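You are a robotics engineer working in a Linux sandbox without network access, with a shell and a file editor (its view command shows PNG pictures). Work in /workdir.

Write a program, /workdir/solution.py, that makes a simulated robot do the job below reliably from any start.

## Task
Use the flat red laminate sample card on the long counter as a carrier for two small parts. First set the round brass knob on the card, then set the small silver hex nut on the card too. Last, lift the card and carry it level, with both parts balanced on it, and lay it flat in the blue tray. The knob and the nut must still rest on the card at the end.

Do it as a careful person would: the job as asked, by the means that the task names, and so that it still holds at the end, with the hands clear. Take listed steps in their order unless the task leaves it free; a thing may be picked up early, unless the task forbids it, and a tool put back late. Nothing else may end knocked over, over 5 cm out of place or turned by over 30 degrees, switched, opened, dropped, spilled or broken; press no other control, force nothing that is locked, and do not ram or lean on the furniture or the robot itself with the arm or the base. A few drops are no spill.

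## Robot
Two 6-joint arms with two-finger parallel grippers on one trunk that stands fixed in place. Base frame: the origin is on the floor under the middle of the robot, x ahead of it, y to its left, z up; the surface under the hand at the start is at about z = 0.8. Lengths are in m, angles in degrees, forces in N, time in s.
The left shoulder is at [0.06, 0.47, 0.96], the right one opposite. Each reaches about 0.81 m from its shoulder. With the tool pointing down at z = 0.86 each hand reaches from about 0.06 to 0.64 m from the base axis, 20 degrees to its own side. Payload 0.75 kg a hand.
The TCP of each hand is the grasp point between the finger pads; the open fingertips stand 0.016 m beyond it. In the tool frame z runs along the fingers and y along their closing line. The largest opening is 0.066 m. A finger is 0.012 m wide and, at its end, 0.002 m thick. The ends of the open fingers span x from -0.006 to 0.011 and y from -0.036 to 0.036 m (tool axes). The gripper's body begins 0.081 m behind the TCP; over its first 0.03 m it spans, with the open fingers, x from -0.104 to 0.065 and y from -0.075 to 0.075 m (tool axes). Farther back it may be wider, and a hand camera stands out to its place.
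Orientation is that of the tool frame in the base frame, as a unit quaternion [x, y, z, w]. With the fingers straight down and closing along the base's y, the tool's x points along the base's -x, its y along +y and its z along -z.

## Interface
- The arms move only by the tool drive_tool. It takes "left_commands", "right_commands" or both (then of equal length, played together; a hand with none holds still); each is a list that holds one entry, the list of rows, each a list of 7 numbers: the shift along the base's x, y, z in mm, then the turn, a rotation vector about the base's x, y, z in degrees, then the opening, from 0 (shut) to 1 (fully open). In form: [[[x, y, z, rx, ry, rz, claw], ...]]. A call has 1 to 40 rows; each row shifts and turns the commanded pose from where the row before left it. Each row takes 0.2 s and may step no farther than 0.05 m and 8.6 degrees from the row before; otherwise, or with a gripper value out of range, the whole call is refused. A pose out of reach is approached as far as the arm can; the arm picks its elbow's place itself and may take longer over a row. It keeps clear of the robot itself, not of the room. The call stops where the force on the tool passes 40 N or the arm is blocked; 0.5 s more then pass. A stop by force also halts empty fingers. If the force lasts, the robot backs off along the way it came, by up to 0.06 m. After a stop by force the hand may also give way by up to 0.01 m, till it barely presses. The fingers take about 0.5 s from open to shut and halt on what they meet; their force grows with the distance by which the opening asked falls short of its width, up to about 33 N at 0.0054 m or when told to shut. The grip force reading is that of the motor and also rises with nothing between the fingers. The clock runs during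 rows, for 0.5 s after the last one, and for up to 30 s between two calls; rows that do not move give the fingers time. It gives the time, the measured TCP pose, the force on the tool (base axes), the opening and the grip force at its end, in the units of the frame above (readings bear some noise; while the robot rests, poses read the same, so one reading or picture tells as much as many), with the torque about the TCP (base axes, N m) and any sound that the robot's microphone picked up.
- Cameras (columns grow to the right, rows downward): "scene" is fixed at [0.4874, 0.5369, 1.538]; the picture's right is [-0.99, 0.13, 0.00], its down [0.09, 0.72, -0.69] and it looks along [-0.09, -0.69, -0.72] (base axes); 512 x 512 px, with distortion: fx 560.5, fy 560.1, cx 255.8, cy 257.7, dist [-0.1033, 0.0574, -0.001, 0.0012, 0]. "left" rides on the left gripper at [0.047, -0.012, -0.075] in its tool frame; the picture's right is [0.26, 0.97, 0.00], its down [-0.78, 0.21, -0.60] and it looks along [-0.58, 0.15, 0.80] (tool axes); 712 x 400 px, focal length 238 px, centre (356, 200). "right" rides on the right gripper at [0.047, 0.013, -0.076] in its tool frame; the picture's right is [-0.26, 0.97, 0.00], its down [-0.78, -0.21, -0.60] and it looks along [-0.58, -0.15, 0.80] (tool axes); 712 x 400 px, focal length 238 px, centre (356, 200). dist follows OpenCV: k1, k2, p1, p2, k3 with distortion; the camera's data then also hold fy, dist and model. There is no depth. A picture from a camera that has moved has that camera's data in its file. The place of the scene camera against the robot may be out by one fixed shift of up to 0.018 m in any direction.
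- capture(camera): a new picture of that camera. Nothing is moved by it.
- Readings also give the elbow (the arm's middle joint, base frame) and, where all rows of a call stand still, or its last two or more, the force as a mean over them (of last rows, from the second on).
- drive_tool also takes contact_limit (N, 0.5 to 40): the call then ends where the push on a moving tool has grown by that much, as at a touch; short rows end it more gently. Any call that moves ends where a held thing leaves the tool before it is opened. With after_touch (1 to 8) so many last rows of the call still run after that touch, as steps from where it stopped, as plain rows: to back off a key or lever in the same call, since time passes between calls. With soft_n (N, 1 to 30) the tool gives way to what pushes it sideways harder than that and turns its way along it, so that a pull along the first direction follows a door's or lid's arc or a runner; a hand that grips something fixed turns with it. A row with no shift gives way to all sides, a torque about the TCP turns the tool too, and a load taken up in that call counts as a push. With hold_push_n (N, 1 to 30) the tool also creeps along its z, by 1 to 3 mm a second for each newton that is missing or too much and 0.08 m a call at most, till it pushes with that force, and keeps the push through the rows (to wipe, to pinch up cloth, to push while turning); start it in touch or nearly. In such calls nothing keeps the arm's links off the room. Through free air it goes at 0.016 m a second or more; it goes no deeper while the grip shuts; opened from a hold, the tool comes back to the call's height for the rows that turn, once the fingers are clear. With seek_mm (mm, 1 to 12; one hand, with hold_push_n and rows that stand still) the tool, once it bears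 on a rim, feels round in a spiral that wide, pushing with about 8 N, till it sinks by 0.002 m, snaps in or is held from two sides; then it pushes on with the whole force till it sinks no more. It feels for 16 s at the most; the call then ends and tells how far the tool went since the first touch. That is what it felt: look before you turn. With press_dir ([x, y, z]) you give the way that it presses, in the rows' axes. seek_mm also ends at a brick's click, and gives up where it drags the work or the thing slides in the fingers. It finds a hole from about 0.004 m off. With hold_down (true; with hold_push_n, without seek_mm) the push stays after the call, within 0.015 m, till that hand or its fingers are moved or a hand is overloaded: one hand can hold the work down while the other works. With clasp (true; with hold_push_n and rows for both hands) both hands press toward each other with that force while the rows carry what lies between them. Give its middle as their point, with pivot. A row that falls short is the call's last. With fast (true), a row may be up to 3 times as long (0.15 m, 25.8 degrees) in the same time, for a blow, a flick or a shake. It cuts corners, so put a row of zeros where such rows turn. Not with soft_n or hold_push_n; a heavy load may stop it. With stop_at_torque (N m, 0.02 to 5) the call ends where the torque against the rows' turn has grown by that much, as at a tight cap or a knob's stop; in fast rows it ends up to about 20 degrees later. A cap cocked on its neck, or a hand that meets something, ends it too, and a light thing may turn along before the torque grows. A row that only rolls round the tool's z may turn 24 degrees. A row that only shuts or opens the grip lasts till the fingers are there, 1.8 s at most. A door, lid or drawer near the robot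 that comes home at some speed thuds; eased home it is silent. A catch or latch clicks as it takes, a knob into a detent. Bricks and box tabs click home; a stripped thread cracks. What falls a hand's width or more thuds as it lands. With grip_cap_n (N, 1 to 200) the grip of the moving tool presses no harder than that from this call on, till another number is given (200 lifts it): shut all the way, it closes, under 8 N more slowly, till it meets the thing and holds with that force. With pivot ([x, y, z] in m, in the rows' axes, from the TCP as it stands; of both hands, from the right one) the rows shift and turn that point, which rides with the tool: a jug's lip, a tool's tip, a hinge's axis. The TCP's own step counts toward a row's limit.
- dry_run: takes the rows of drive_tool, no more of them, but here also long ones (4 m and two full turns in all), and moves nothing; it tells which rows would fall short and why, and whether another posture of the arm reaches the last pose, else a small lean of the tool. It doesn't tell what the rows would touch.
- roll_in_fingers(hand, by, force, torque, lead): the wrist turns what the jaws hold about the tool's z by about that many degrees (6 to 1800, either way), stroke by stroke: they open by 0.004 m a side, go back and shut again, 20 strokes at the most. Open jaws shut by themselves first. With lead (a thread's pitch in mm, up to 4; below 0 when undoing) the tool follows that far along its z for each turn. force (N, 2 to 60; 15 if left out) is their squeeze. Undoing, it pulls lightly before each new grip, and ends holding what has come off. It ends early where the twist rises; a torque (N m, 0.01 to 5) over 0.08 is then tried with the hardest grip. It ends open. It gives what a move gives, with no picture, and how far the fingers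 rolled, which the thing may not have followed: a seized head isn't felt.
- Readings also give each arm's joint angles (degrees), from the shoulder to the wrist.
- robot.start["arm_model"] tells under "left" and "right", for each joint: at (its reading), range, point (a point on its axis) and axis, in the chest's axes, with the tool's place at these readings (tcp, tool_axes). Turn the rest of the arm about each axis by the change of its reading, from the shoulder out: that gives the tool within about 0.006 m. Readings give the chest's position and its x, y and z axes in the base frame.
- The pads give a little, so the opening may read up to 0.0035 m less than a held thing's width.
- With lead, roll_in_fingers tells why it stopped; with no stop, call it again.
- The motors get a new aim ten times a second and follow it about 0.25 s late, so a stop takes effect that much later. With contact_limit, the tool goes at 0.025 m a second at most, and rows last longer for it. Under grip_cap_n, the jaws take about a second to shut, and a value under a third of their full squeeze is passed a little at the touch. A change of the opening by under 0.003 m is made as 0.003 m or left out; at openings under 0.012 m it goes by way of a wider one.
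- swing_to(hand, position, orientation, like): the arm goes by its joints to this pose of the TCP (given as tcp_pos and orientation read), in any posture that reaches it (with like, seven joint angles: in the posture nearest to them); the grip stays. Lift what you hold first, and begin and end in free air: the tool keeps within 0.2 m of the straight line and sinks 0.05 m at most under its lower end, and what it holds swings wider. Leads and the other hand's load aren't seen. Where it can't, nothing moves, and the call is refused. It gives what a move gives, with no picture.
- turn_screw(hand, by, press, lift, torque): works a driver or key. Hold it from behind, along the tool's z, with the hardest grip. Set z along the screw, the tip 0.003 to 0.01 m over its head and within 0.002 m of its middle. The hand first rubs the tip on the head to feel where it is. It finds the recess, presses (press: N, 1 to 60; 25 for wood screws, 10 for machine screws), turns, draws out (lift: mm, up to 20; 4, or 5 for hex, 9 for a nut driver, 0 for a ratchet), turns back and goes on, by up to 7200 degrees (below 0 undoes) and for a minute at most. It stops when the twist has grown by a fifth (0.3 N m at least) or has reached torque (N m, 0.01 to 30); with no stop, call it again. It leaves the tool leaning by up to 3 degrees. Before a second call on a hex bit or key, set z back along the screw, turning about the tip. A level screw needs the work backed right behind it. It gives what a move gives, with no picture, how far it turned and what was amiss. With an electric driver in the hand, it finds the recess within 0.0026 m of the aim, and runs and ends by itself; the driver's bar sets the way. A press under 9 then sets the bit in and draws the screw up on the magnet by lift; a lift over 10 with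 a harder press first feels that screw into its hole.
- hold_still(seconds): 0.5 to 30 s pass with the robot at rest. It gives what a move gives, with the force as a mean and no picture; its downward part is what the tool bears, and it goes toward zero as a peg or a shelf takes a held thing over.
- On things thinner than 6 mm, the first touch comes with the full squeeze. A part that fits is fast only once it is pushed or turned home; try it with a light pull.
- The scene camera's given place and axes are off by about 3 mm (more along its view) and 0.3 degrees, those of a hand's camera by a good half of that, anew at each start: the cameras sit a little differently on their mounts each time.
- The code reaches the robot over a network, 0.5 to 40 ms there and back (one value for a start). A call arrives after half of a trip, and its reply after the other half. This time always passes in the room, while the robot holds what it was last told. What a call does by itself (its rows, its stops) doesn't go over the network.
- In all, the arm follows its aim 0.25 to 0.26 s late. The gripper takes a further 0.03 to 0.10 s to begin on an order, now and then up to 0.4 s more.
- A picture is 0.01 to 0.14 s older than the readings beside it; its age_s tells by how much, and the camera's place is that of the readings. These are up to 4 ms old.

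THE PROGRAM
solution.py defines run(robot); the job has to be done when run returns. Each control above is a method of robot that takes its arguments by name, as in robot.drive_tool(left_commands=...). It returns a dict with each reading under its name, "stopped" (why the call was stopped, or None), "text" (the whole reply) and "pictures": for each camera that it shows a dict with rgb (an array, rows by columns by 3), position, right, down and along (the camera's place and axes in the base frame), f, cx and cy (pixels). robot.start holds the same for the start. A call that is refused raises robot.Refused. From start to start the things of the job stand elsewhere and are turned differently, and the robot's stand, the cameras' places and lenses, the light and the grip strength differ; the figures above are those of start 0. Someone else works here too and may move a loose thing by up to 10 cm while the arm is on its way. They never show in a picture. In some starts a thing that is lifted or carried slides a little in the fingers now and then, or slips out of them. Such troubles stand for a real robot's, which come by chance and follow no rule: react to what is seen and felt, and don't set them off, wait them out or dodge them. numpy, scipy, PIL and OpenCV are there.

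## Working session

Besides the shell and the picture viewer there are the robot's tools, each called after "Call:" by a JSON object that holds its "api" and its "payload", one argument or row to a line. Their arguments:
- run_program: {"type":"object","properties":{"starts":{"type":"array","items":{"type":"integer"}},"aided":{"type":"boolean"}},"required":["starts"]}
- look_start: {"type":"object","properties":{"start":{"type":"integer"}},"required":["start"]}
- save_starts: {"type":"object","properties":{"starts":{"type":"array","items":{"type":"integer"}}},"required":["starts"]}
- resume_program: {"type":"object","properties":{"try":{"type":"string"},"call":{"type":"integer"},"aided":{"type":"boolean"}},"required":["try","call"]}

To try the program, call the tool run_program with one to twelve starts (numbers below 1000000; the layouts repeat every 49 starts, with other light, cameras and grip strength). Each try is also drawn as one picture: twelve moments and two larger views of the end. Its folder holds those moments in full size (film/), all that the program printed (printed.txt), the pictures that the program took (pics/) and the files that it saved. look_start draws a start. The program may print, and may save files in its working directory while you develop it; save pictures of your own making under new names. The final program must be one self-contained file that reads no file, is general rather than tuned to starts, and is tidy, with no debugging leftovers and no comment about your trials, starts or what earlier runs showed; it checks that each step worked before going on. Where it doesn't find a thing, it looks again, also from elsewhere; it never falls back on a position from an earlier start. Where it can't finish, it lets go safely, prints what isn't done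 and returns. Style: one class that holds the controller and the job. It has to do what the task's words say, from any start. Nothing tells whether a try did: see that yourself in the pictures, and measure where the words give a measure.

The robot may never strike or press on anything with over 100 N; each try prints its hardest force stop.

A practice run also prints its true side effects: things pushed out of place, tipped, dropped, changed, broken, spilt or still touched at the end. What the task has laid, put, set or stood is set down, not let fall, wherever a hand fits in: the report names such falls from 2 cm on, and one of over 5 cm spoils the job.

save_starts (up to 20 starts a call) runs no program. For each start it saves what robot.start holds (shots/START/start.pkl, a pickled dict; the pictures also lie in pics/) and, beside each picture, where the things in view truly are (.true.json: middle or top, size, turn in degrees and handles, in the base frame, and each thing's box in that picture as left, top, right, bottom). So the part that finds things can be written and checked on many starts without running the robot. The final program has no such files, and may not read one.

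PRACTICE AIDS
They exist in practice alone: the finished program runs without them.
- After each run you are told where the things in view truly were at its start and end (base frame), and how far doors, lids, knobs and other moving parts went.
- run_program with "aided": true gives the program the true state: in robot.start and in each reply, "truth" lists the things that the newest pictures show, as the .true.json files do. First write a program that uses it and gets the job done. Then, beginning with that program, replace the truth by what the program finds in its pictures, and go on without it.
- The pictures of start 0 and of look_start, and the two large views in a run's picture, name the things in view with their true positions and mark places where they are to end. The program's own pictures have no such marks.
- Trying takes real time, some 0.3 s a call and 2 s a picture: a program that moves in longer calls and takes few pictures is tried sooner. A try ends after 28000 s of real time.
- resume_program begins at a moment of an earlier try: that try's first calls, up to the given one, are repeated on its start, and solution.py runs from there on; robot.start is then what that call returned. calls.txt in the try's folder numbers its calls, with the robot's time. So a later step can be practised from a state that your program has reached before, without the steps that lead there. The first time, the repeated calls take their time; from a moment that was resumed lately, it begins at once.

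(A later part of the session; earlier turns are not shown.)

```bash
cd /workdir && wc -l sol.py dev.py && cat sol.py
```

```text
 1031 sol.py
   54 dev.py
 1085 total
"""Set a brass knob and a hex nut on the red card, then carry the card level into the blue tray.

Lengths are in metres and angles in radians. A hand pose is [x, y, z, heading, tilt]: x, y is the
place of the pads, z the height of the fingertips, and the fingers lean by tilt toward heading.
The closing line is always level, so a thing set down with the tilt it was taken with lies flat.
"""
from types import SimpleNamespace as Record

import cv2
import numpy as np
from scipy.linalg import block_diag
from scipy.ndimage import map_coordinates
from scipy.spatial.transform import Rotation

DEG = np.pi / 180
UP = np.array([0, 0, 1.0, 0, 0])
COUNTER = 0.8
TRAY_FLOOR = 0.004
SIDES = {"left": 1, "right": -1}
PARTS = ("knob", "nut")
JOB = ("tray", "card") + PARTS

# half: half sizes of the footprint; corners: of that footprint (4 is a rectangle);
# layers: (scale, height) of the outline that the cameras see; cell: step of the search grid;
# tolerance: of its edges in pixels; margin: how far the hand keeps from it;
# fit: the cost of gripping it askew, which repeats with symmetry.
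SHAPES = {
    "card": Record(half=(0.0425, 0.0275), corners=4, height=0.006, layers=((1, 0), (1, 0.006)),
                   cell=0.002, turns=np.arange(0, 180, 5) * DEG, tolerance=0.7, margin=0.012,
                   fit=1e3, symmetry=np.pi, opening=0.066, grip_height=0, widths=(0.049, 0.058)),
    "knob": Record(half=(0.016, 0.016), corners=36, height=0.026,
                   layers=((1, 0), (1, 0.0055), (0.8, 0.0085)),
                   cell=0.0015, turns=[0], tolerance=1.5, margin=0.012,
                   fit=0, symmetry=np.pi, opening=0.042, grip_height=0.014, widths=(0.008, 0.019)),
    "nut": Record(half=(0.0092, 0.0092), corners=6, height=0.007, layers=((1, 0.007),),
                  cell=0.001, turns=[0], tolerance=0.9, margin=0.012,
                  fit=10, symmetry=np.pi / 3, opening=0.034, grip_height=0, widths=(0.011, 0.02)),
    "tray": Record(half=(0.13, 0.08), corners=4, height=0.04, layers=((1, 0), (1, 0.04)),
                   cell=0.004, turns=np.arange(0, 180, 4) * DEG, tolerance=1.5, margin=0.025),
    "sander": Record(half=(0.061, 0.061), corners=36, height=0.118, layers=((1, 0.112),),
                     cell=0.004, turns=[0], margin=0.05),
}
SLOTS = {"knob": 0.018, "nut": 0.026}
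WEIGHTS = {"card": 4, "knob": 6, "nut": 1}

# The hand, in tool axes. FINGER is the outline of one finger, with y counted from its pad.
FULL_OPENING = 0.066
PAD = np.array([0.0045, 0, 0.0125])
TIP = np.array([0.0085, 0, 0.018])
FINGER = np.array([[0.0148, 0.0162, -0.0154], [0.0085, 0.0024, 0.0163], [0.0085, 0, 0.0163],
                   [-0.001, 0, 0.0163], [-0.0191, 0.005, -0.0334]])
FINGER_BACK = np.array([[8.5, 2, 18], [-1, 2, 18], [10, 5, 8], [-4, 4, 8], [12, 9, 0], [-7, 6, 0],
                        [15, 16, -15], [-12, 10, -15], [18, 24, -33], [-19, 16, -33],
                        [22, 30, -55], [-25, 30, -55]]) / 1000
BODY = np.array([[x, y, z] for x in (-0.104, -0.02, 0.065) for y in (-0.075, -0.025, 0.025, 0.075)
                 for z in (-0.081, -0.125, -0.17)])
UPPER_ARM, FOREARM, WRIST = 0.306, 0.3, 0.2
EASY_REACH, LONG_REACH, FULL_REACH = 0.54, 0.583, 0.598
TILTS = np.arange(0, 51, 5) * DEG
HEADINGS = np.arange(0, 360, 15) * DEG

# The joints: how far their zeros may be off, and how far they trail their command.
ZERO_SPREAD = np.array([1.2, 0.9, 0.9, 3.0, 2.5, 1.5]) * DEG
PLAY = np.array([0.1, 0.25, 0.25, 0.5, 0.5, 0.4]) * DEG
FRICTION = np.array([0.15, 0.15, 0.4, 0.1, 0.19, 0.17]) * DEG
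FRICTION_PER_LEVER = np.array([0, 2.0, 0, 0, 0, 0]) * DEG
SAG_PER_LEVER = np.array([0, 2.6, 1.45, 0, 0.9, 0]) * DEG

CRUISE, HEADROOM = COUNTER + 0.15, 0.015
WIDE_LOOK, FAR_LOOK, NEAR_LOOK = 0.22, 0.1, 0.035
SWEEP = [("left", 0.42, 0.05), ("left", 0.58, 0.12), ("left", 0.42, 0.22), ("right", 0.56, -0.08),
         ("right", 0.38, -0.1), ("right", 0.45, -0.3)]
STAGES = [np.array([x, y]) for x in np.arange(0.38, 0.5, 0.035) for y in np.arange(-4, 5) * 0.03]
EDGE_SAMPLES = 120
ROUNDS = 20


class CardCarrier:
    """Finds the things, controls the two arms and does the job. A step that fails raises
    RuntimeError; the job then looks at everything again and goes on from what it sees."""

    def __init__(self, robot):
        self.robot = robot
        self.reading = robot.start
        self.arms = {hand: self.build_arm(hand) for hand in SIDES}
        self.colours = {camera: self.counter_colour(picture)
                        for camera, picture in robot.start["pictures"].items()}
        self.things = {}
        self.mirages, self.setbacks, self.attempt = [], [], None
        self.scene_shift, self.mapped = np.zeros(2), False
        self.plain_end = 0

    # ---------------------------------------------------------------- kinematics

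    def build_arm(self, hand):
        start = self.robot.start
        model, picture = start["arm_model"][hand], start["pictures"][hand]
        chest = np.array(start["chest position"])
        joints = [i for i, axis in enumerate(model["axis"]) if any(axis)]
        axes = np.array(model["axis"])[joints]
        points = np.array(model["point"])[joints] + chest
        position, turn = self.tool_reading(hand)
        camera = self.camera_model(picture)
        arm = Record(
            hand=hand, axes=axes / np.linalg.norm(axes, axis=1, keepdims=True), points=points,
            shoulder=points[1], home=np.radians(model["at"])[joints],
            limits=np.radians(model["range"])[joints].T, tcp=model["tcp"] + chest,
            tool=Rotation.from_matrix(np.transpose(model["tool_axes"])).as_matrix(),
            lens_position=(camera.position - position) @ turn, lens_axes=turn.T @ camera.axes,
            lens_shift=None, zeros=np.zeros(6), spread=np.diag(ZERO_SPREAD ** 2),
            trail=np.zeros(6), opening=FULL_OPENING, held=None, refuge=None, parked=False)
        arm.joints = self.inverse(arm, position, turn, arm.home)
        arm.command = self.command_for(arm, arm.joints, 0)
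        arm.goal = self.hand_pose(arm)
        return arm

    def tool_reading(self, hand):
        return (np.array(self.reading[hand + "_tcp_pos"]),
                Rotation.from_quat(self.reading[hand + "_orientation"]).as_matrix())

    @staticmethod
    def forward(arm, joints):
        """The tool's position, axes and Jacobian at these joint angles."""
        turn, shift, axes, points = np.eye(3), np.zeros(3), [], []
        for axis, point, angle in zip(arm.axes, arm.points, joints - arm.home):
            axes.append(turn @ axis)
            points.append(turn @ point + shift)
            step = cv2.Rodrigues(axis * angle)[0]
            shift = shift + turn @ (point - step @ point)
            turn = turn @ step
        position = turn @ arm.tcp + shift
        jacobian = np.hstack([np.cross(axes, position - points), axes]).T
        return position, turn @ arm.tool, jacobian

    def inverse(self, arm, position, turn, joints):
        for _ in range(80):
            here, axes, jacobian = self.forward(arm, joints)
            error = np.r_[position - here, Rotation.from_matrix(turn @ axes.T).as_rotvec()]
            if np.abs(error).max() < 2e-5:
                return joints
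            step = np.linalg.solve(jacobian.T @ jacobian + 1e-6 * np.eye(6), jacobian.T @ error)
            joints = np.clip(joints + step / max(1, np.abs(step).max() / 0.3), *arm.limits)
        raise RuntimeError(f"the {arm.hand} arm cannot take the pose")

    @staticmethod
    def tool_frame(pose):
        """The TCP and the tool's axes for a hand pose or an array of them."""
        angles = np.stack([pose[..., 3], np.pi - pose[..., 4]], -1)
        turn = Rotation.from_euler("ZY", angles).as_matrix()
        inset = np.concatenate([(turn @ PAD)[..., :2], (turn @ TIP)[..., 2:]], -1)
        return pose[..., :3] - inset, turn

    def hand_pose(self, arm):
        """Where the hand truly is, as far as the readings and the learnt joint zeros tell."""
        position, turn, _ = self.forward(arm, arm.joints + arm.zeros)
        heading = self.heading(arm, np.arctan2(-turn[0, 1], turn[1, 1]))
        return np.r_[(position + turn @ PAD)[:2], (position + turn @ TIP)[2], heading,
                     np.arcsin(-turn[2, 0])]

    def heading(self, arm, angle):
        """The same direction, counted so that the wrist never has to turn the long way round."""
        ahead = -SIDES[arm.hand] * np.pi / 4
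        return ahead + self.wrapped(angle - ahead)

    def backed(self, pose, distance):
        """The pose drawn back along the fingers, so that the hand's camera sees its spot."""
        return pose - np.r_[self.tool_frame(pose)[1] @ [0.12 * distance, 0, distance], 0, 0]

    @staticmethod
    def wrapped(angle, period=2 * np.pi):
        return (angle + period / 2) % period - period / 2

    # ---------------------------------------------------------------- motion

    def command_for(self, arm, joints, way):
        """The tool pose to ask for, so that joints which are going this way stop at these angles."""
        lever = self.forward(arm, joints)[2][2]
        lead = way * (FRICTION + FRICTION_PER_LEVER * np.abs(lever)) + SAG_PER_LEVER * lever
        return self.forward(arm, joints + lead + arm.trail)[:2]

    def send(self, arm, steps, openings=()):
        """Plays the steps, updates the arm's joints and returns why it was stopped, if it was."""
        openings = np.r_[openings, [arm.opening] * (len(steps) - len(openings))]
        rows = np.c_[steps, np.clip(openings / FULL_OPENING, 0, 1)].tolist()
        before = arm.joints
        for first in range(0, len(rows), 40):
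            self.reading = self.robot.drive_tool(**{arm.hand + "_commands": [rows[first:first + 40]]})
            if self.reading["stopped"]:
                break
        seed = np.radians(np.delete(self.reading[arm.hand + "_joint angles"], 2))
        arm.joints = self.inverse(arm, *self.tool_reading(arm.hand), seed)
        arm.spread += np.diag(PLAY ** 2 * min(1, np.abs(arm.joints - before).max() / (30 * DEG)))
        if self.reading["stopped"]:
            arm.command = self.tool_reading(arm.hand)
            arm.goal = self.hand_pose(arm)
        return self.reading["stopped"]

    def waypoints(self, arm, pose, pace):
        """Joint readings along a straight path of the wrist, kept within the arm's reach."""
        change = pose - arm.goal
        count = int(max(np.linalg.norm(change[:3]) / pace, np.abs(change[3:]).max() / (4 * pace)))
        shares = np.linspace(0, 1, count + 2)[:, None]
        positions, turns = self.tool_frame(arm.goal + shares * change)
        wrists = positions - WRIST * turns[..., 2] - arm.shoulder
        wrists = wrists[0] + shares * (wrists[-1] - wrists[0])
        room = np.sqrt(FULL_REACH ** 2 - wrists[:, 2:] ** 2)
        wrists[:, :2] *= np.minimum(1, room / np.linalg.norm(wrists[:, :2], axis=1, keepdims=True))
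        joints, path = arm.joints + arm.zeros, []
        for wrist, turn in zip(wrists[1:], turns[1:]):
            joints = self.inverse(arm, arm.shoulder + wrist + WRIST * turn[:, 2], turn, joints)
            path.append(joints - arm.zeros)
        return path

    def follow(self, arm, path):
        """Drives the joints along a path; returns why the arm was stopped, if it was."""
        steps, last, way = [], arm.joints, np.zeros(6)
        for joints in path:
            going = np.abs(joints - last) > 0.08 * DEG
            way, last = np.where(going, np.sign(joints - last), way), np.where(going, joints, last)
            position, turn = self.command_for(arm, joints, way)
            shift = 1000 * (position - arm.command[0])
            spin = Rotation.from_matrix(turn @ arm.command[1].T).as_rotvec(degrees=True)
            count = 1 + int(max(np.linalg.norm(shift) / 45, np.linalg.norm(spin) / 8))
            steps += [np.r_[shift, spin] / count] * count
            arm.command = position, turn
        stopped = self.send(arm, steps + [np.zeros(6)])
        if arm.held and not self.holds(arm):
            raise RuntimeError(f"the {arm.held} slipped out of the fingers")
        return stopped

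    def move(self, arm, pose, pace=0.03, free=True):
        """Moves by about pace a row. In free air, the error at the end corrects the next lead.
        A stretched arm's friction reads as a large force, so it may go on after a stop."""
        arm.parked = False
        for _ in range(4):
            path, arm.goal = self.waypoints(arm, pose, pace), pose.copy()
            if not self.follow(arm, path):
                break
            position, turn = self.tool_reading(arm.hand)
            if np.linalg.norm(position - WRIST * turn[:, 2] - arm.shoulder) < EASY_REACH:
                raise RuntimeError(f"the {arm.hand} arm ran into something")
            pace = min(pace, 0.01)
        else:
            raise RuntimeError(f"the {arm.hand} arm is blocked")
        if free:
            error = path[-1] - arm.joints
            if pose[2] < CRUISE and self.forward(arm, arm.joints)[2][2] @ error < -0.012:
                raise RuntimeError(f"something holds the {arm.hand} hand up")
            arm.trail += 0.35 * np.clip(error, -DEG, DEG)

    def set_fingers(self, arm, *openings):
        """Leads the fingers through these openings, one a row, and gives them time to get there."""
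        if openings != (arm.opening,):
            arm.opening = openings[-1]
            self.send(arm, np.zeros((len(openings) + 3, 6)), openings[:-1])

    def holds(self, arm):
        low, high = SHAPES[arm.held].widths
        return low < self.reading[arm.hand + "_width"] < high

    def travel(self, arm, pose, distance):
        """Brings an empty hand, over everything on the counter, to that distance from the pose."""
        for other in self.arms.values():
            if other is not arm:
                self.park(other)
        target = self.backed(pose, distance)
        if np.linalg.norm((target - arm.goal) * [1, 1, 0, 0.1, 0]) > 0.08:
            self.rise(arm)
            above = self.backed(pose, max(distance, FAR_LOOK))
            if above[2] < CRUISE:
                self.move(arm, above + (CRUISE - above[2]) * UP)
        self.move(arm, target, 0.02)

    def rise(self, arm):
        missing = CRUISE - arm.goal[2]
        if missing > 0.005:
            pose = self.backed(arm.goal, 0.7 * missing)
            self.move(arm, pose + (CRUISE - pose[2]) * UP, 0.02)

    def park(self, arm):
        if not arm.parked:
            side = SIDES[arm.hand]
            self.rise(arm)
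            self.move(arm, np.array([0.12, 0.22 * side, COUNTER + 0.22, -70 * DEG * side, 0]))
            arm.parked = True

    def touch_down(self, arm, pose):
        """Lowers the hand in short steps till it is held up, then takes the push off it.
        Returns how far above the pose that was."""
        self.move(arm, pose + 0.016 * UP, 0.008)
        self.move(arm, pose + 0.009 * UP, 0.004)
< truncated lines 296-740 >
...he things: 1 is enough, 0 is touching."""
        room = np.full(points.shape[:-1], np.inf)
        for name, thing in self.things.items():
            if name not in ignored:
                inset = self.inset(thing, points[..., :2])
                beside = np.abs(inset - 0.003) - 0.003 if name == "tray" else -inset
                above = points[..., 2] - thing.base - SHAPES[name].height
                room = np.minimum(room, np.maximum(beside / (SHAPES[name].margin + extra),
                                                   above / HEADROOM))
        return room.min(-1)

    def options(self, arm, places, headings, tilts, opening, ignored):
        """All hand poses at these places, tilt by tilt, and how awkward each of them is."""
        poses = np.array([[*place[:3], self.heading(arm, heading), tilt, place[3]]
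                          for tilt in tilts for place in places for heading in headings])
        poses, cost = poses[:, :5], poses[:, 5]
        position, turn = self.tool_frame(poses)
        wrist = position - WRIST * turn[..., 2] - arm.shoulder
        reach, bearing = np.linalg.norm(wrist, axis=1), np.arctan2(wrist[:, 1], wrist[:, 0])
        slope = np.arcsin(wrist[:, 2] / reach) - np.arccos(np.minimum(
            (reach ** 2 + FOREARM ** 2 - UPPER_ARM ** 2) / (2 * reach * FOREARM), 1))
        forearm = np.c_[self.turned(np.outer(np.cos(slope), [1, 0]), bearing), np.sin(slope)]
        bend = np.arccos((forearm * turn[..., 2]).sum(1))
        twist = np.abs(poses[:, 3] - bearing)
        room = self.room(self.hand_points(poses, opening), ignored)
        strains = np.maximum(0, [
            (reach - EASY_REACH) / 0.04, (reach - LONG_REACH) / 0.006, poses[:, 4] / (47 * DEG),
            (poses[:, 4] - 40 * DEG) / (8 * DEG), twist / (165 * DEG),
            (35 * DEG - bend) / (12 * DEG), (1 - room) / 0.6, (0.35 - room) / 0.1])
        cost = cost + (strains ** 2).sum(0)
        cost[(reach > FULL_REACH) | (twist > 115 * DEG)] = np.inf
        return poses.reshape(len(tilts), -1, 5), cost.reshape(len(tilts), -1)

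    def put_options(self, arm, name, stage, headings, tilts):
        if stage:
            headings = [stage.yaw, stage.yaw + np.pi]
        return self.options(arm, self.destinations(name, stage), headings, tilts,
                            SHAPES[name].widths[1] + 0.008, [name, "card"] + self.load(name))

    def plan(self, name, stage=None, like=None):
        """The easiest way for one hand to take the thing and set it down with the same tilt.
        Given an earlier plan, it keeps that arm and changes as little as it can."""
        thing, shape = self.things[name], SHAPES[name]
        askew = shape.fit * self.wrapped(HEADINGS, shape.symmetry) ** 2
        headings, askew = thing.yaw + HEADINGS[askew < 5], askew[askew < 5]
        grips, best = self.grips(name), Record(cost=np.inf)
        for arm in [like.arm] if like else self.arms.values():
            takes, take_cost = self.options(arm, grips, headings, TILTS, shape.opening, [name])
            take_cost += np.tile(askew, len(grips))
            if like:
                take_cost += np.abs(takes - like.take) @ [5, 5, 0, 1, 2]
            for failed in self.setbacks:
                if failed.name == name and failed.arm is arm:
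                    apart = np.abs(takes - failed.take)
                    take_cost += (apart[..., :2].max(-1) < 0.04) * (0.5 + 2 * (apart[..., 3] < 0.4))
            puts, put_cost = self.put_options(arm, name, stage, HEADINGS, TILTS)
            cost = (take_cost[:, :, None] + put_cost[:, None]
                    + 0.1 * (takes[:, :, None, 3] - puts[:, None, :, 3]) ** 2)
            tilt, take, put = np.unravel_index(cost.argmin(), cost.shape)
            if cost.min() < min(best.cost, 40):
                best = Record(cost=cost.min(), name=name, stage=stage, arm=arm,
                              take=takes[tilt, take], put=puts[tilt, put])
        return best

    def better_place(self, names):
        """The card as it would lie at a free place from which the job is easier, if there is one.
        A card that lacks a part does not stay in the tray."""
        card = self.things["card"]
        best, least = None, sum(self.plan(name).cost for name in names) - 3
        if card.base > COUNTER and names != ["card"]:
            least = np.inf
        riders = self.load("card")
        others = [thing for name, thing in self.things.items() if name not in ["card"] + riders]
        for xy in STAGES:
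            if least < 1 or max(self.inset(thing, xy) for thing in others) > -0.08:
                continue
            for yaw in HEADINGS[:12:2]:
                stage = Record(name="card", xy=xy, yaw=yaw, base=COUNTER)
                cost = self.plan("card", stage).cost
                if cost < least:
                    things = self.things
                    self.things = {**things, **self.relocated("card", [*card.xy, card.base, card.yaw],
                                                              [*xy, COUNTER, yaw])}
                    cost += sum(self.plan(name).cost for name in names)
                    self.things = things
                if cost < least:
                    best, least = stage, cost
        return best

    def relocated(self, name, start, end):
        """The thing and its load as they lie once a grip on it has gone from start to end."""
        turn, things = end[3] - start[3], [self.things[key] for key in [name] + self.load(name)]
        return {thing.name: Record(name=thing.name, yaw=thing.yaw + turn,
                                   xy=end[:2] + self.turned(thing.xy - start[:2], turn),
                                   base=thing.base + end[2] - start[2]) for thing in things}

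    # ---------------------------------------------------------------- handling

    def take(self, plan):
        """Homes in on the thing, shuts the fingers on it and checks that they hold it.
        Returns the plan as it then stands, or None if the thing is out of this arm's reach."""
        arm, name, shape = plan.arm, plan.name, SHAPES[plan.name]
        distance = NEAR_LOOK if name == "card" else FAR_LOOK
        for _ in range(10):
            self.attempt = plan
            if distance:
                self.travel(arm, plan.take, distance)
                self.set_fingers(arm, shape.opening)
            elif shape.grip_height:
                self.move(arm, plan.take + 0.008 * UP, 0.008)
                self.move(arm, plan.take, 0.004)
            else:
                self.touch_down(arm, plan.take)
            moved = self.spot(arm, name)[1]
            plan = self.plan(name, plan.stage, plan)
            if plan.cost == np.inf:
                return None
            if not distance:
                miss = plan.take - self.hand_pose(arm)
                miss[:2] = self.turned(miss[:2], -plan.take[3])
                if np.all(np.abs(miss[:3]) < [0.0035, 0.005, 0.004]):
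                    break
                self.move(arm, arm.goal + 0.02 * UP, 0.006)
            turn = np.abs(plan.take[3:] - arm.goal[3:]).max()
            near = distance <= NEAR_LOOK and turn < 8 * DEG and moved < 0.008
            distance = FAR_LOOK if moved > 0.03 else 0 if near else NEAR_LOOK
        else:
            raise RuntimeError(f"the fingers do not get around the {name}")
        plan.take[3:] = arm.goal[3:]
        plan.put[4] = arm.goal[4]
        self.set_fingers(arm, *np.arange(shape.opening, shape.widths[0], -0.004), 0)
        arm.held, arm.refuge = name, plan.take
        if not self.holds(arm):
            raise RuntimeError(f"the fingers missed the {name}")
        self.attempt = None
        return plan

    def lowest_height(self, arm, stop):
        """How low the hand and what it holds can go from where they are to this pose."""
        shape, way = SHAPES[arm.held], np.linspace(arm.goal, stop, 8)
        way[:, 2] = shape.grip_height
        rim = np.c_[self.turned(np.array([1.2 * shape.half[0], 0]), HEADINGS), 0 * HEADINGS]
        points = np.hstack([self.hand_points(way, shape.widths[1]),
                            way[:, None, :3] * [1, 1, 0] + rim])
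        for height in np.arange(COUNTER + HEADROOM + 0.003, CRUISE, 0.002):
            if self.room(points + [0, 0, height], [arm.held] + self.load(arm.held), 0.01).min() >= 1:
                break
        return height + shape.grip_height

    def carry_on(self, arm, pose):
        """Carries the held thing one leg toward the pose, low over the counter and over all that
        is in the way. Returns True once it is above the pose."""
        share = 0.065 / max(0.065, np.linalg.norm((pose - arm.goal) * [1, 1, 0, 0.08, 0]))
        stop = arm.goal + share * (pose - arm.goal)
        stop[2] = self.lowest_height(arm, stop)
        if stop[2] > arm.goal[2] + 0.003:
            self.move(arm, np.r_[arm.goal[:2], stop[2], arm.goal[3:]], 0.005)
        self.move(arm, stop, 0.012)
        rest = self.support(arm.held, stop[:2]) + SHAPES[arm.held].grip_height
        if stop[2] - rest < HEADROOM + 0.006:
            arm.refuge = np.r_[stop[:2], rest, stop[3:]]
        return share == 1

    def slid(self, before, after):
        """Whether the card sits differently in the fingers in these two views of the hand."""
        card = np.uint8(before.masks["card"])
        near = cv2.dilate(card, np.ones((25, 25), np.uint8)) > 0
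        return (near & (after.masks["card"] != card)).sum() > 9 * card.sum()

    def retarget(self, plan, pose):
        """Looks at the place where the held thing is to go; returns the pose for it now."""
        arm, name = plan.arm, plan.name
        if name == "card":
            self.find(self.look("scene"), "tray")
        elif not self.find(self.look(arm.hand), "card"):
            self.find(self.look("scene"), "card")
        poses, costs = self.put_options(arm, name, plan.stage, pose[3] + HEADINGS, [pose[4]])
        costs = costs[0] + np.abs(poses[0] - pose) @ [20, 20, 0, 1, 0]
        if costs.min() > 40:
            raise RuntimeError(f"the {arm.hand} arm cannot set the {name} down at its place")
        return poses[0, costs.argmin()]

    def deliver(self, plan):
        """Carries the held thing to its place, minding that the place may have moved."""
        arm, pose = plan.arm, plan.put
        gripped = self.look(arm.hand) if plan.name == "card" else None
        for _ in range(25):
            arrived = self.carry_on(arm, pose)
            if gripped and not arrived and np.allclose(arm.refuge[:2], arm.goal[:2]):
                if self.slid(gripped, self.look(arm.hand)):
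                    raise RuntimeError("the card slid in the fingers")
            if arrived or plan.name == "card":
                pose = self.retarget(plan, pose)
            if arrived and np.linalg.norm((pose - arm.goal) * [1, 1, 0, 0.1, 0]) < 0.008:
                return pose
        raise RuntimeError(f"the {plan.name} does not get to its place")

    def release(self, arm):
        """Opens the fingers a little and draws them up and away."""
        arm.held = None
        self.set_fingers(arm, min(self.reading[arm.hand + "_width"] + 0.012, FULL_OPENING))
        self.move(arm, arm.goal + 0.03 * UP, 0.005)
        self.rise(arm)

    def transfer(self, name, stage=None):
        """Takes the thing and sets it down where it belongs, or the card at a staging place.
        Returns early if a closer look shows that the step has to be planned anew."""
        names, first = self.to_do(), self.plan(name, stage)
        if first.cost == np.inf:
            raise RuntimeError(f"no arm can move the {name}")
        self.inspect(first.arm, *(first.take if name == "card" else first.put)[3:])
        plan = self.plan(name, stage, first)
        if self.to_do() != names or plan.cost > first.cost + 8:
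            return
        plan = self.take(plan)
        if plan:
            pose = self.deliver(plan)
            self.touch_down(plan.arm, pose)
            self.release(plan.arm)
            self.things.update(self.relocated(name, plan.take, pose))

    # ---------------------------------------------------------------- the job

    def to_do(self):
        """The things that still have to be moved, in their order."""
        return [name for name in PARTS if not self.on_card(name)] + ["card"]

    def advance(self):
        """Does the next step; returns True once the whole job is seen to be done."""
        card = self.things["card"]
        if self.to_do() == ["card"] and self.in_tray():
            arm = self.nearest_arm(card.xy)
            self.inspect(arm, *(self.facing(arm, card.xy) if arm.parked else arm.goal)[3:])
            return self.to_do() == ["card"] and self.in_tray()
        names = self.to_do()
        stage = self.better_place(names)
        self.transfer("card" if stage else names[0], stage)
        return False

    def let_go(self):
        """Sets down whatever a hand still holds, at the last free place that it passed."""
        for arm in self.arms.values():
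            if arm.held and self.holds(arm):
                pose, rest = arm.refuge, self.support(arm.held, arm.goal[:2])
                arm.refuge = np.r_[arm.goal[:2], rest + SHAPES[arm.held].grip_height, arm.goal[3:]]
                while not self.carry_on(arm, pose):
                    pass
                self.touch_down(arm, pose)
            if arm.held:
                self.release(arm)

    def recover(self):
        """Frees the hands and finds out anew how things stand."""
        self.let_go()
        self.survey()
        if not self.mapped:
            self.align_scene()
            self.find_sander()
            self.mapped = True

    def report(self):
        """Prints what is not done."""
        known = all(name in self.things for name in JOB)
        for name in PARTS:
            if not (known and self.on_card(name)):
                print(f"Not done: the {name} is not seen resting on the card.")
        print("Not done: the loaded card is not seen lying in the tray.")

    def work(self):
        done, lost = False, True
        for _ in range(ROUNDS):
            try:
                if lost:
                    self.recover()
                done, lost = self.advance(), False
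            except (RuntimeError, self.robot.Refused) as trouble:
                print(f"Looking again: {trouble}.")
                self.setbacks += [self.attempt] if self.attempt else []
                lost = True
            self.attempt = None
            if done:
                break
        try:
            self.let_go()
            for arm in self.arms.values():
                self.park(arm)
        except (RuntimeError, self.robot.Refused) as trouble:
            print(f"The hands could not be cleared: {trouble}.")
        if done:
            print("Done: the card lies in the tray with the knob and the nut on it.")
        else:
            self.report()


def run(robot):
    CardCarrier(robot).work()
```

```bash
cd /workdir && cat dev.py && ls && ls runs | tail -20
```

```text
# ======== development wrapper (never part of the final program) ========
import pickle, traceback
np.set_printoptions(precision=1, suppress=True, linewidth=220)
_N = {'card': 'laminate sample', 'knob': 'cabinet knob', 'nut': 'hex nut', 'tray': 'parts tray', 'sander': 'disc sander'}
_T = []
def _p(*a): _T.append(' '.join(map(str, a)))
_print = print
def print(*a): _p(*a); _print(*a)
class _Rec:
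    def __init__(s, r): s.r = r; s.start = r.start; s.Refused = r.Refused; s.log = []; s.n = 0; s.T = {}; s.up(r.start)
    def up(s, r):
        for t in r.get('truth') or []: s.T[t['name']] = t
    def drive_tool(s, **k):
        r = s.r.drive_tool(**k); s.n += 1; s.up(r); s.log.append(('drive', s.n, k, r))
        if r['stopped']: print('   STOP', s.n, r['stopped'][:90])
        return r
    def capture(s, **k):
        r = s.r.capture(**k); s.n += 1; s.up(r); s.log.append(('cap', s.n, k, dict(r, T=dict(s.T)))); return r
class Dev(CardCarrier):
    def tr(s, names=('card', 'knob', 'nut')):
        return ' '.join(f"{k}{np.array(t['centre'])*1000}y{t['yaw']:.0f}t{t['tilt']}" for k in names for t in [s.robot.T.get(_N[k])] if t)
    def move(s, arm, pose, pace=0.03, free=True):
        try: super().move(arm, pose, pace, free)
        finally:
            e = s.hand_pose(arm) - pose; r = s.reading
            s.robot.log.append(('move', s.robot.n, arm.hand, dict(pose=pose.copy(), err=e, free=free, held=arm.held, zeros=arm.zeros.copy(), trail=arm.trail.copy(), pace=pace)))
            _p(f"  {s.robot.n} t{r['clock']:.0f} {arm.hand[0]} {'go' if free else 'tc'} {pose[:3]*1000}{np.degrees(pose[3:])} e{e[:3]*1000}{np.degrees(e[3:])} F{np.array(r[arm.hand+'_ft_force'])} w{r[arm.hand+'_width']*1000:.1f}", s.tr([arm.held]) if arm.held else '')
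    def search(s, view, name, *a):
        th = super().search(view, name, *a); t = s.robot.T.get(_N[name])
        c = t and np.array(t['centre'][:2]) + (name == 'sander') * np.array([.049, -.078])
        _p(f"  {s.robot.n} search {view.arm.hand[0] if view.arm else 's'} {name} {th.xy*1000} s{th.score:.2f}", f"err{(th.xy-c)*1000}" if t else '')
        return th
    def refine(s, view, th):
        ok = super().refine(view, th); t = s.robot.T.get(_N[th.name])
        _p(f"  {s.robot.n} see {view.arm.hand[0] if view.arm else 's'} {th.name} ok={ok} {th.xy*1000} y{np.degrees(th.yaw):.0f} b{th.base:.3f} s{th.score:.2f}", f"err{(th.xy-t['centre'][:2])*1000}" if t else '', f"z{np.degrees(view.arm.zeros)}" if view.arm else '')
        return ok
    def slid(s, a, b):
        r = super().slid(a, b); s.robot.log.append(('slid', s.robot.n, r, None)); return r
    def transfer(s, name, stage=None):
        _p('TRANSFER', name, stage, s.tr()); _print('T', name, '(stage)' * bool(stage), end='; '); super().transfer(name, stage); _p('  after', s.tr())
    def touch_down(s, arm, pose):
        h = super().touch_down(arm, pose); _p(f'  TOUCH {h*1000:.1f}', s.tr()); return h
    def take(s, plan):
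        _p(f'TAKE {plan.name} {plan.arm.hand} cost {plan.cost:.1f}')
        try: return super().take(plan)
        finally: _p(f"  GRIP w{s.reading[plan.arm.hand+'_width']*1000:.1f} f{s.reading[plan.arm.hand+'_finger_force']}", s.tr())
def run(robot):
    r = _Rec(robot)
    try: Dev(r).work()
    except Exception: print(traceback.format_exc())
    pickle.dump((r.start, r.log), open('log.pkl', 'wb'))
    open('trace.txt', 'w').write('\n'.join(_T) + '\n')
an1.py
an2.py
an3.py
an4.py
an5.py
an6.py
an7.py
col.py
dev.py
e1.py
e2.py
e3.py
e_left.png
e_right.png
ex2lib.py
exlib.py
kin.py
lag.pkl
lagdata.py
lagfit.py
lagfit2.py
lagfit3.py
lst.py
m.jpg
m.png
m0.jpg
m12.jpg
m24.jpg
m36.jpg
m48.jpg
mock.py
mont.py
nutf.pkl
obs.pkl
pics
runs
shots
slides.py
sol.py
sol_v1.py
solution.py
start0
t.py
t1.py
t2.py
t3.py
t4.py
t5.py
t6.py
t7.py
t8.py
vis0.py
vis1.py
006_start42
006_start44
006_start6
006_start9
007_start3
008_start0
008_start1
008_start10
008_start15
008_start18
008_start19
008_start2
008_start21
008_start23
008_start25
008_start44
008_start9
009_start0
010_start0
011_start0
```

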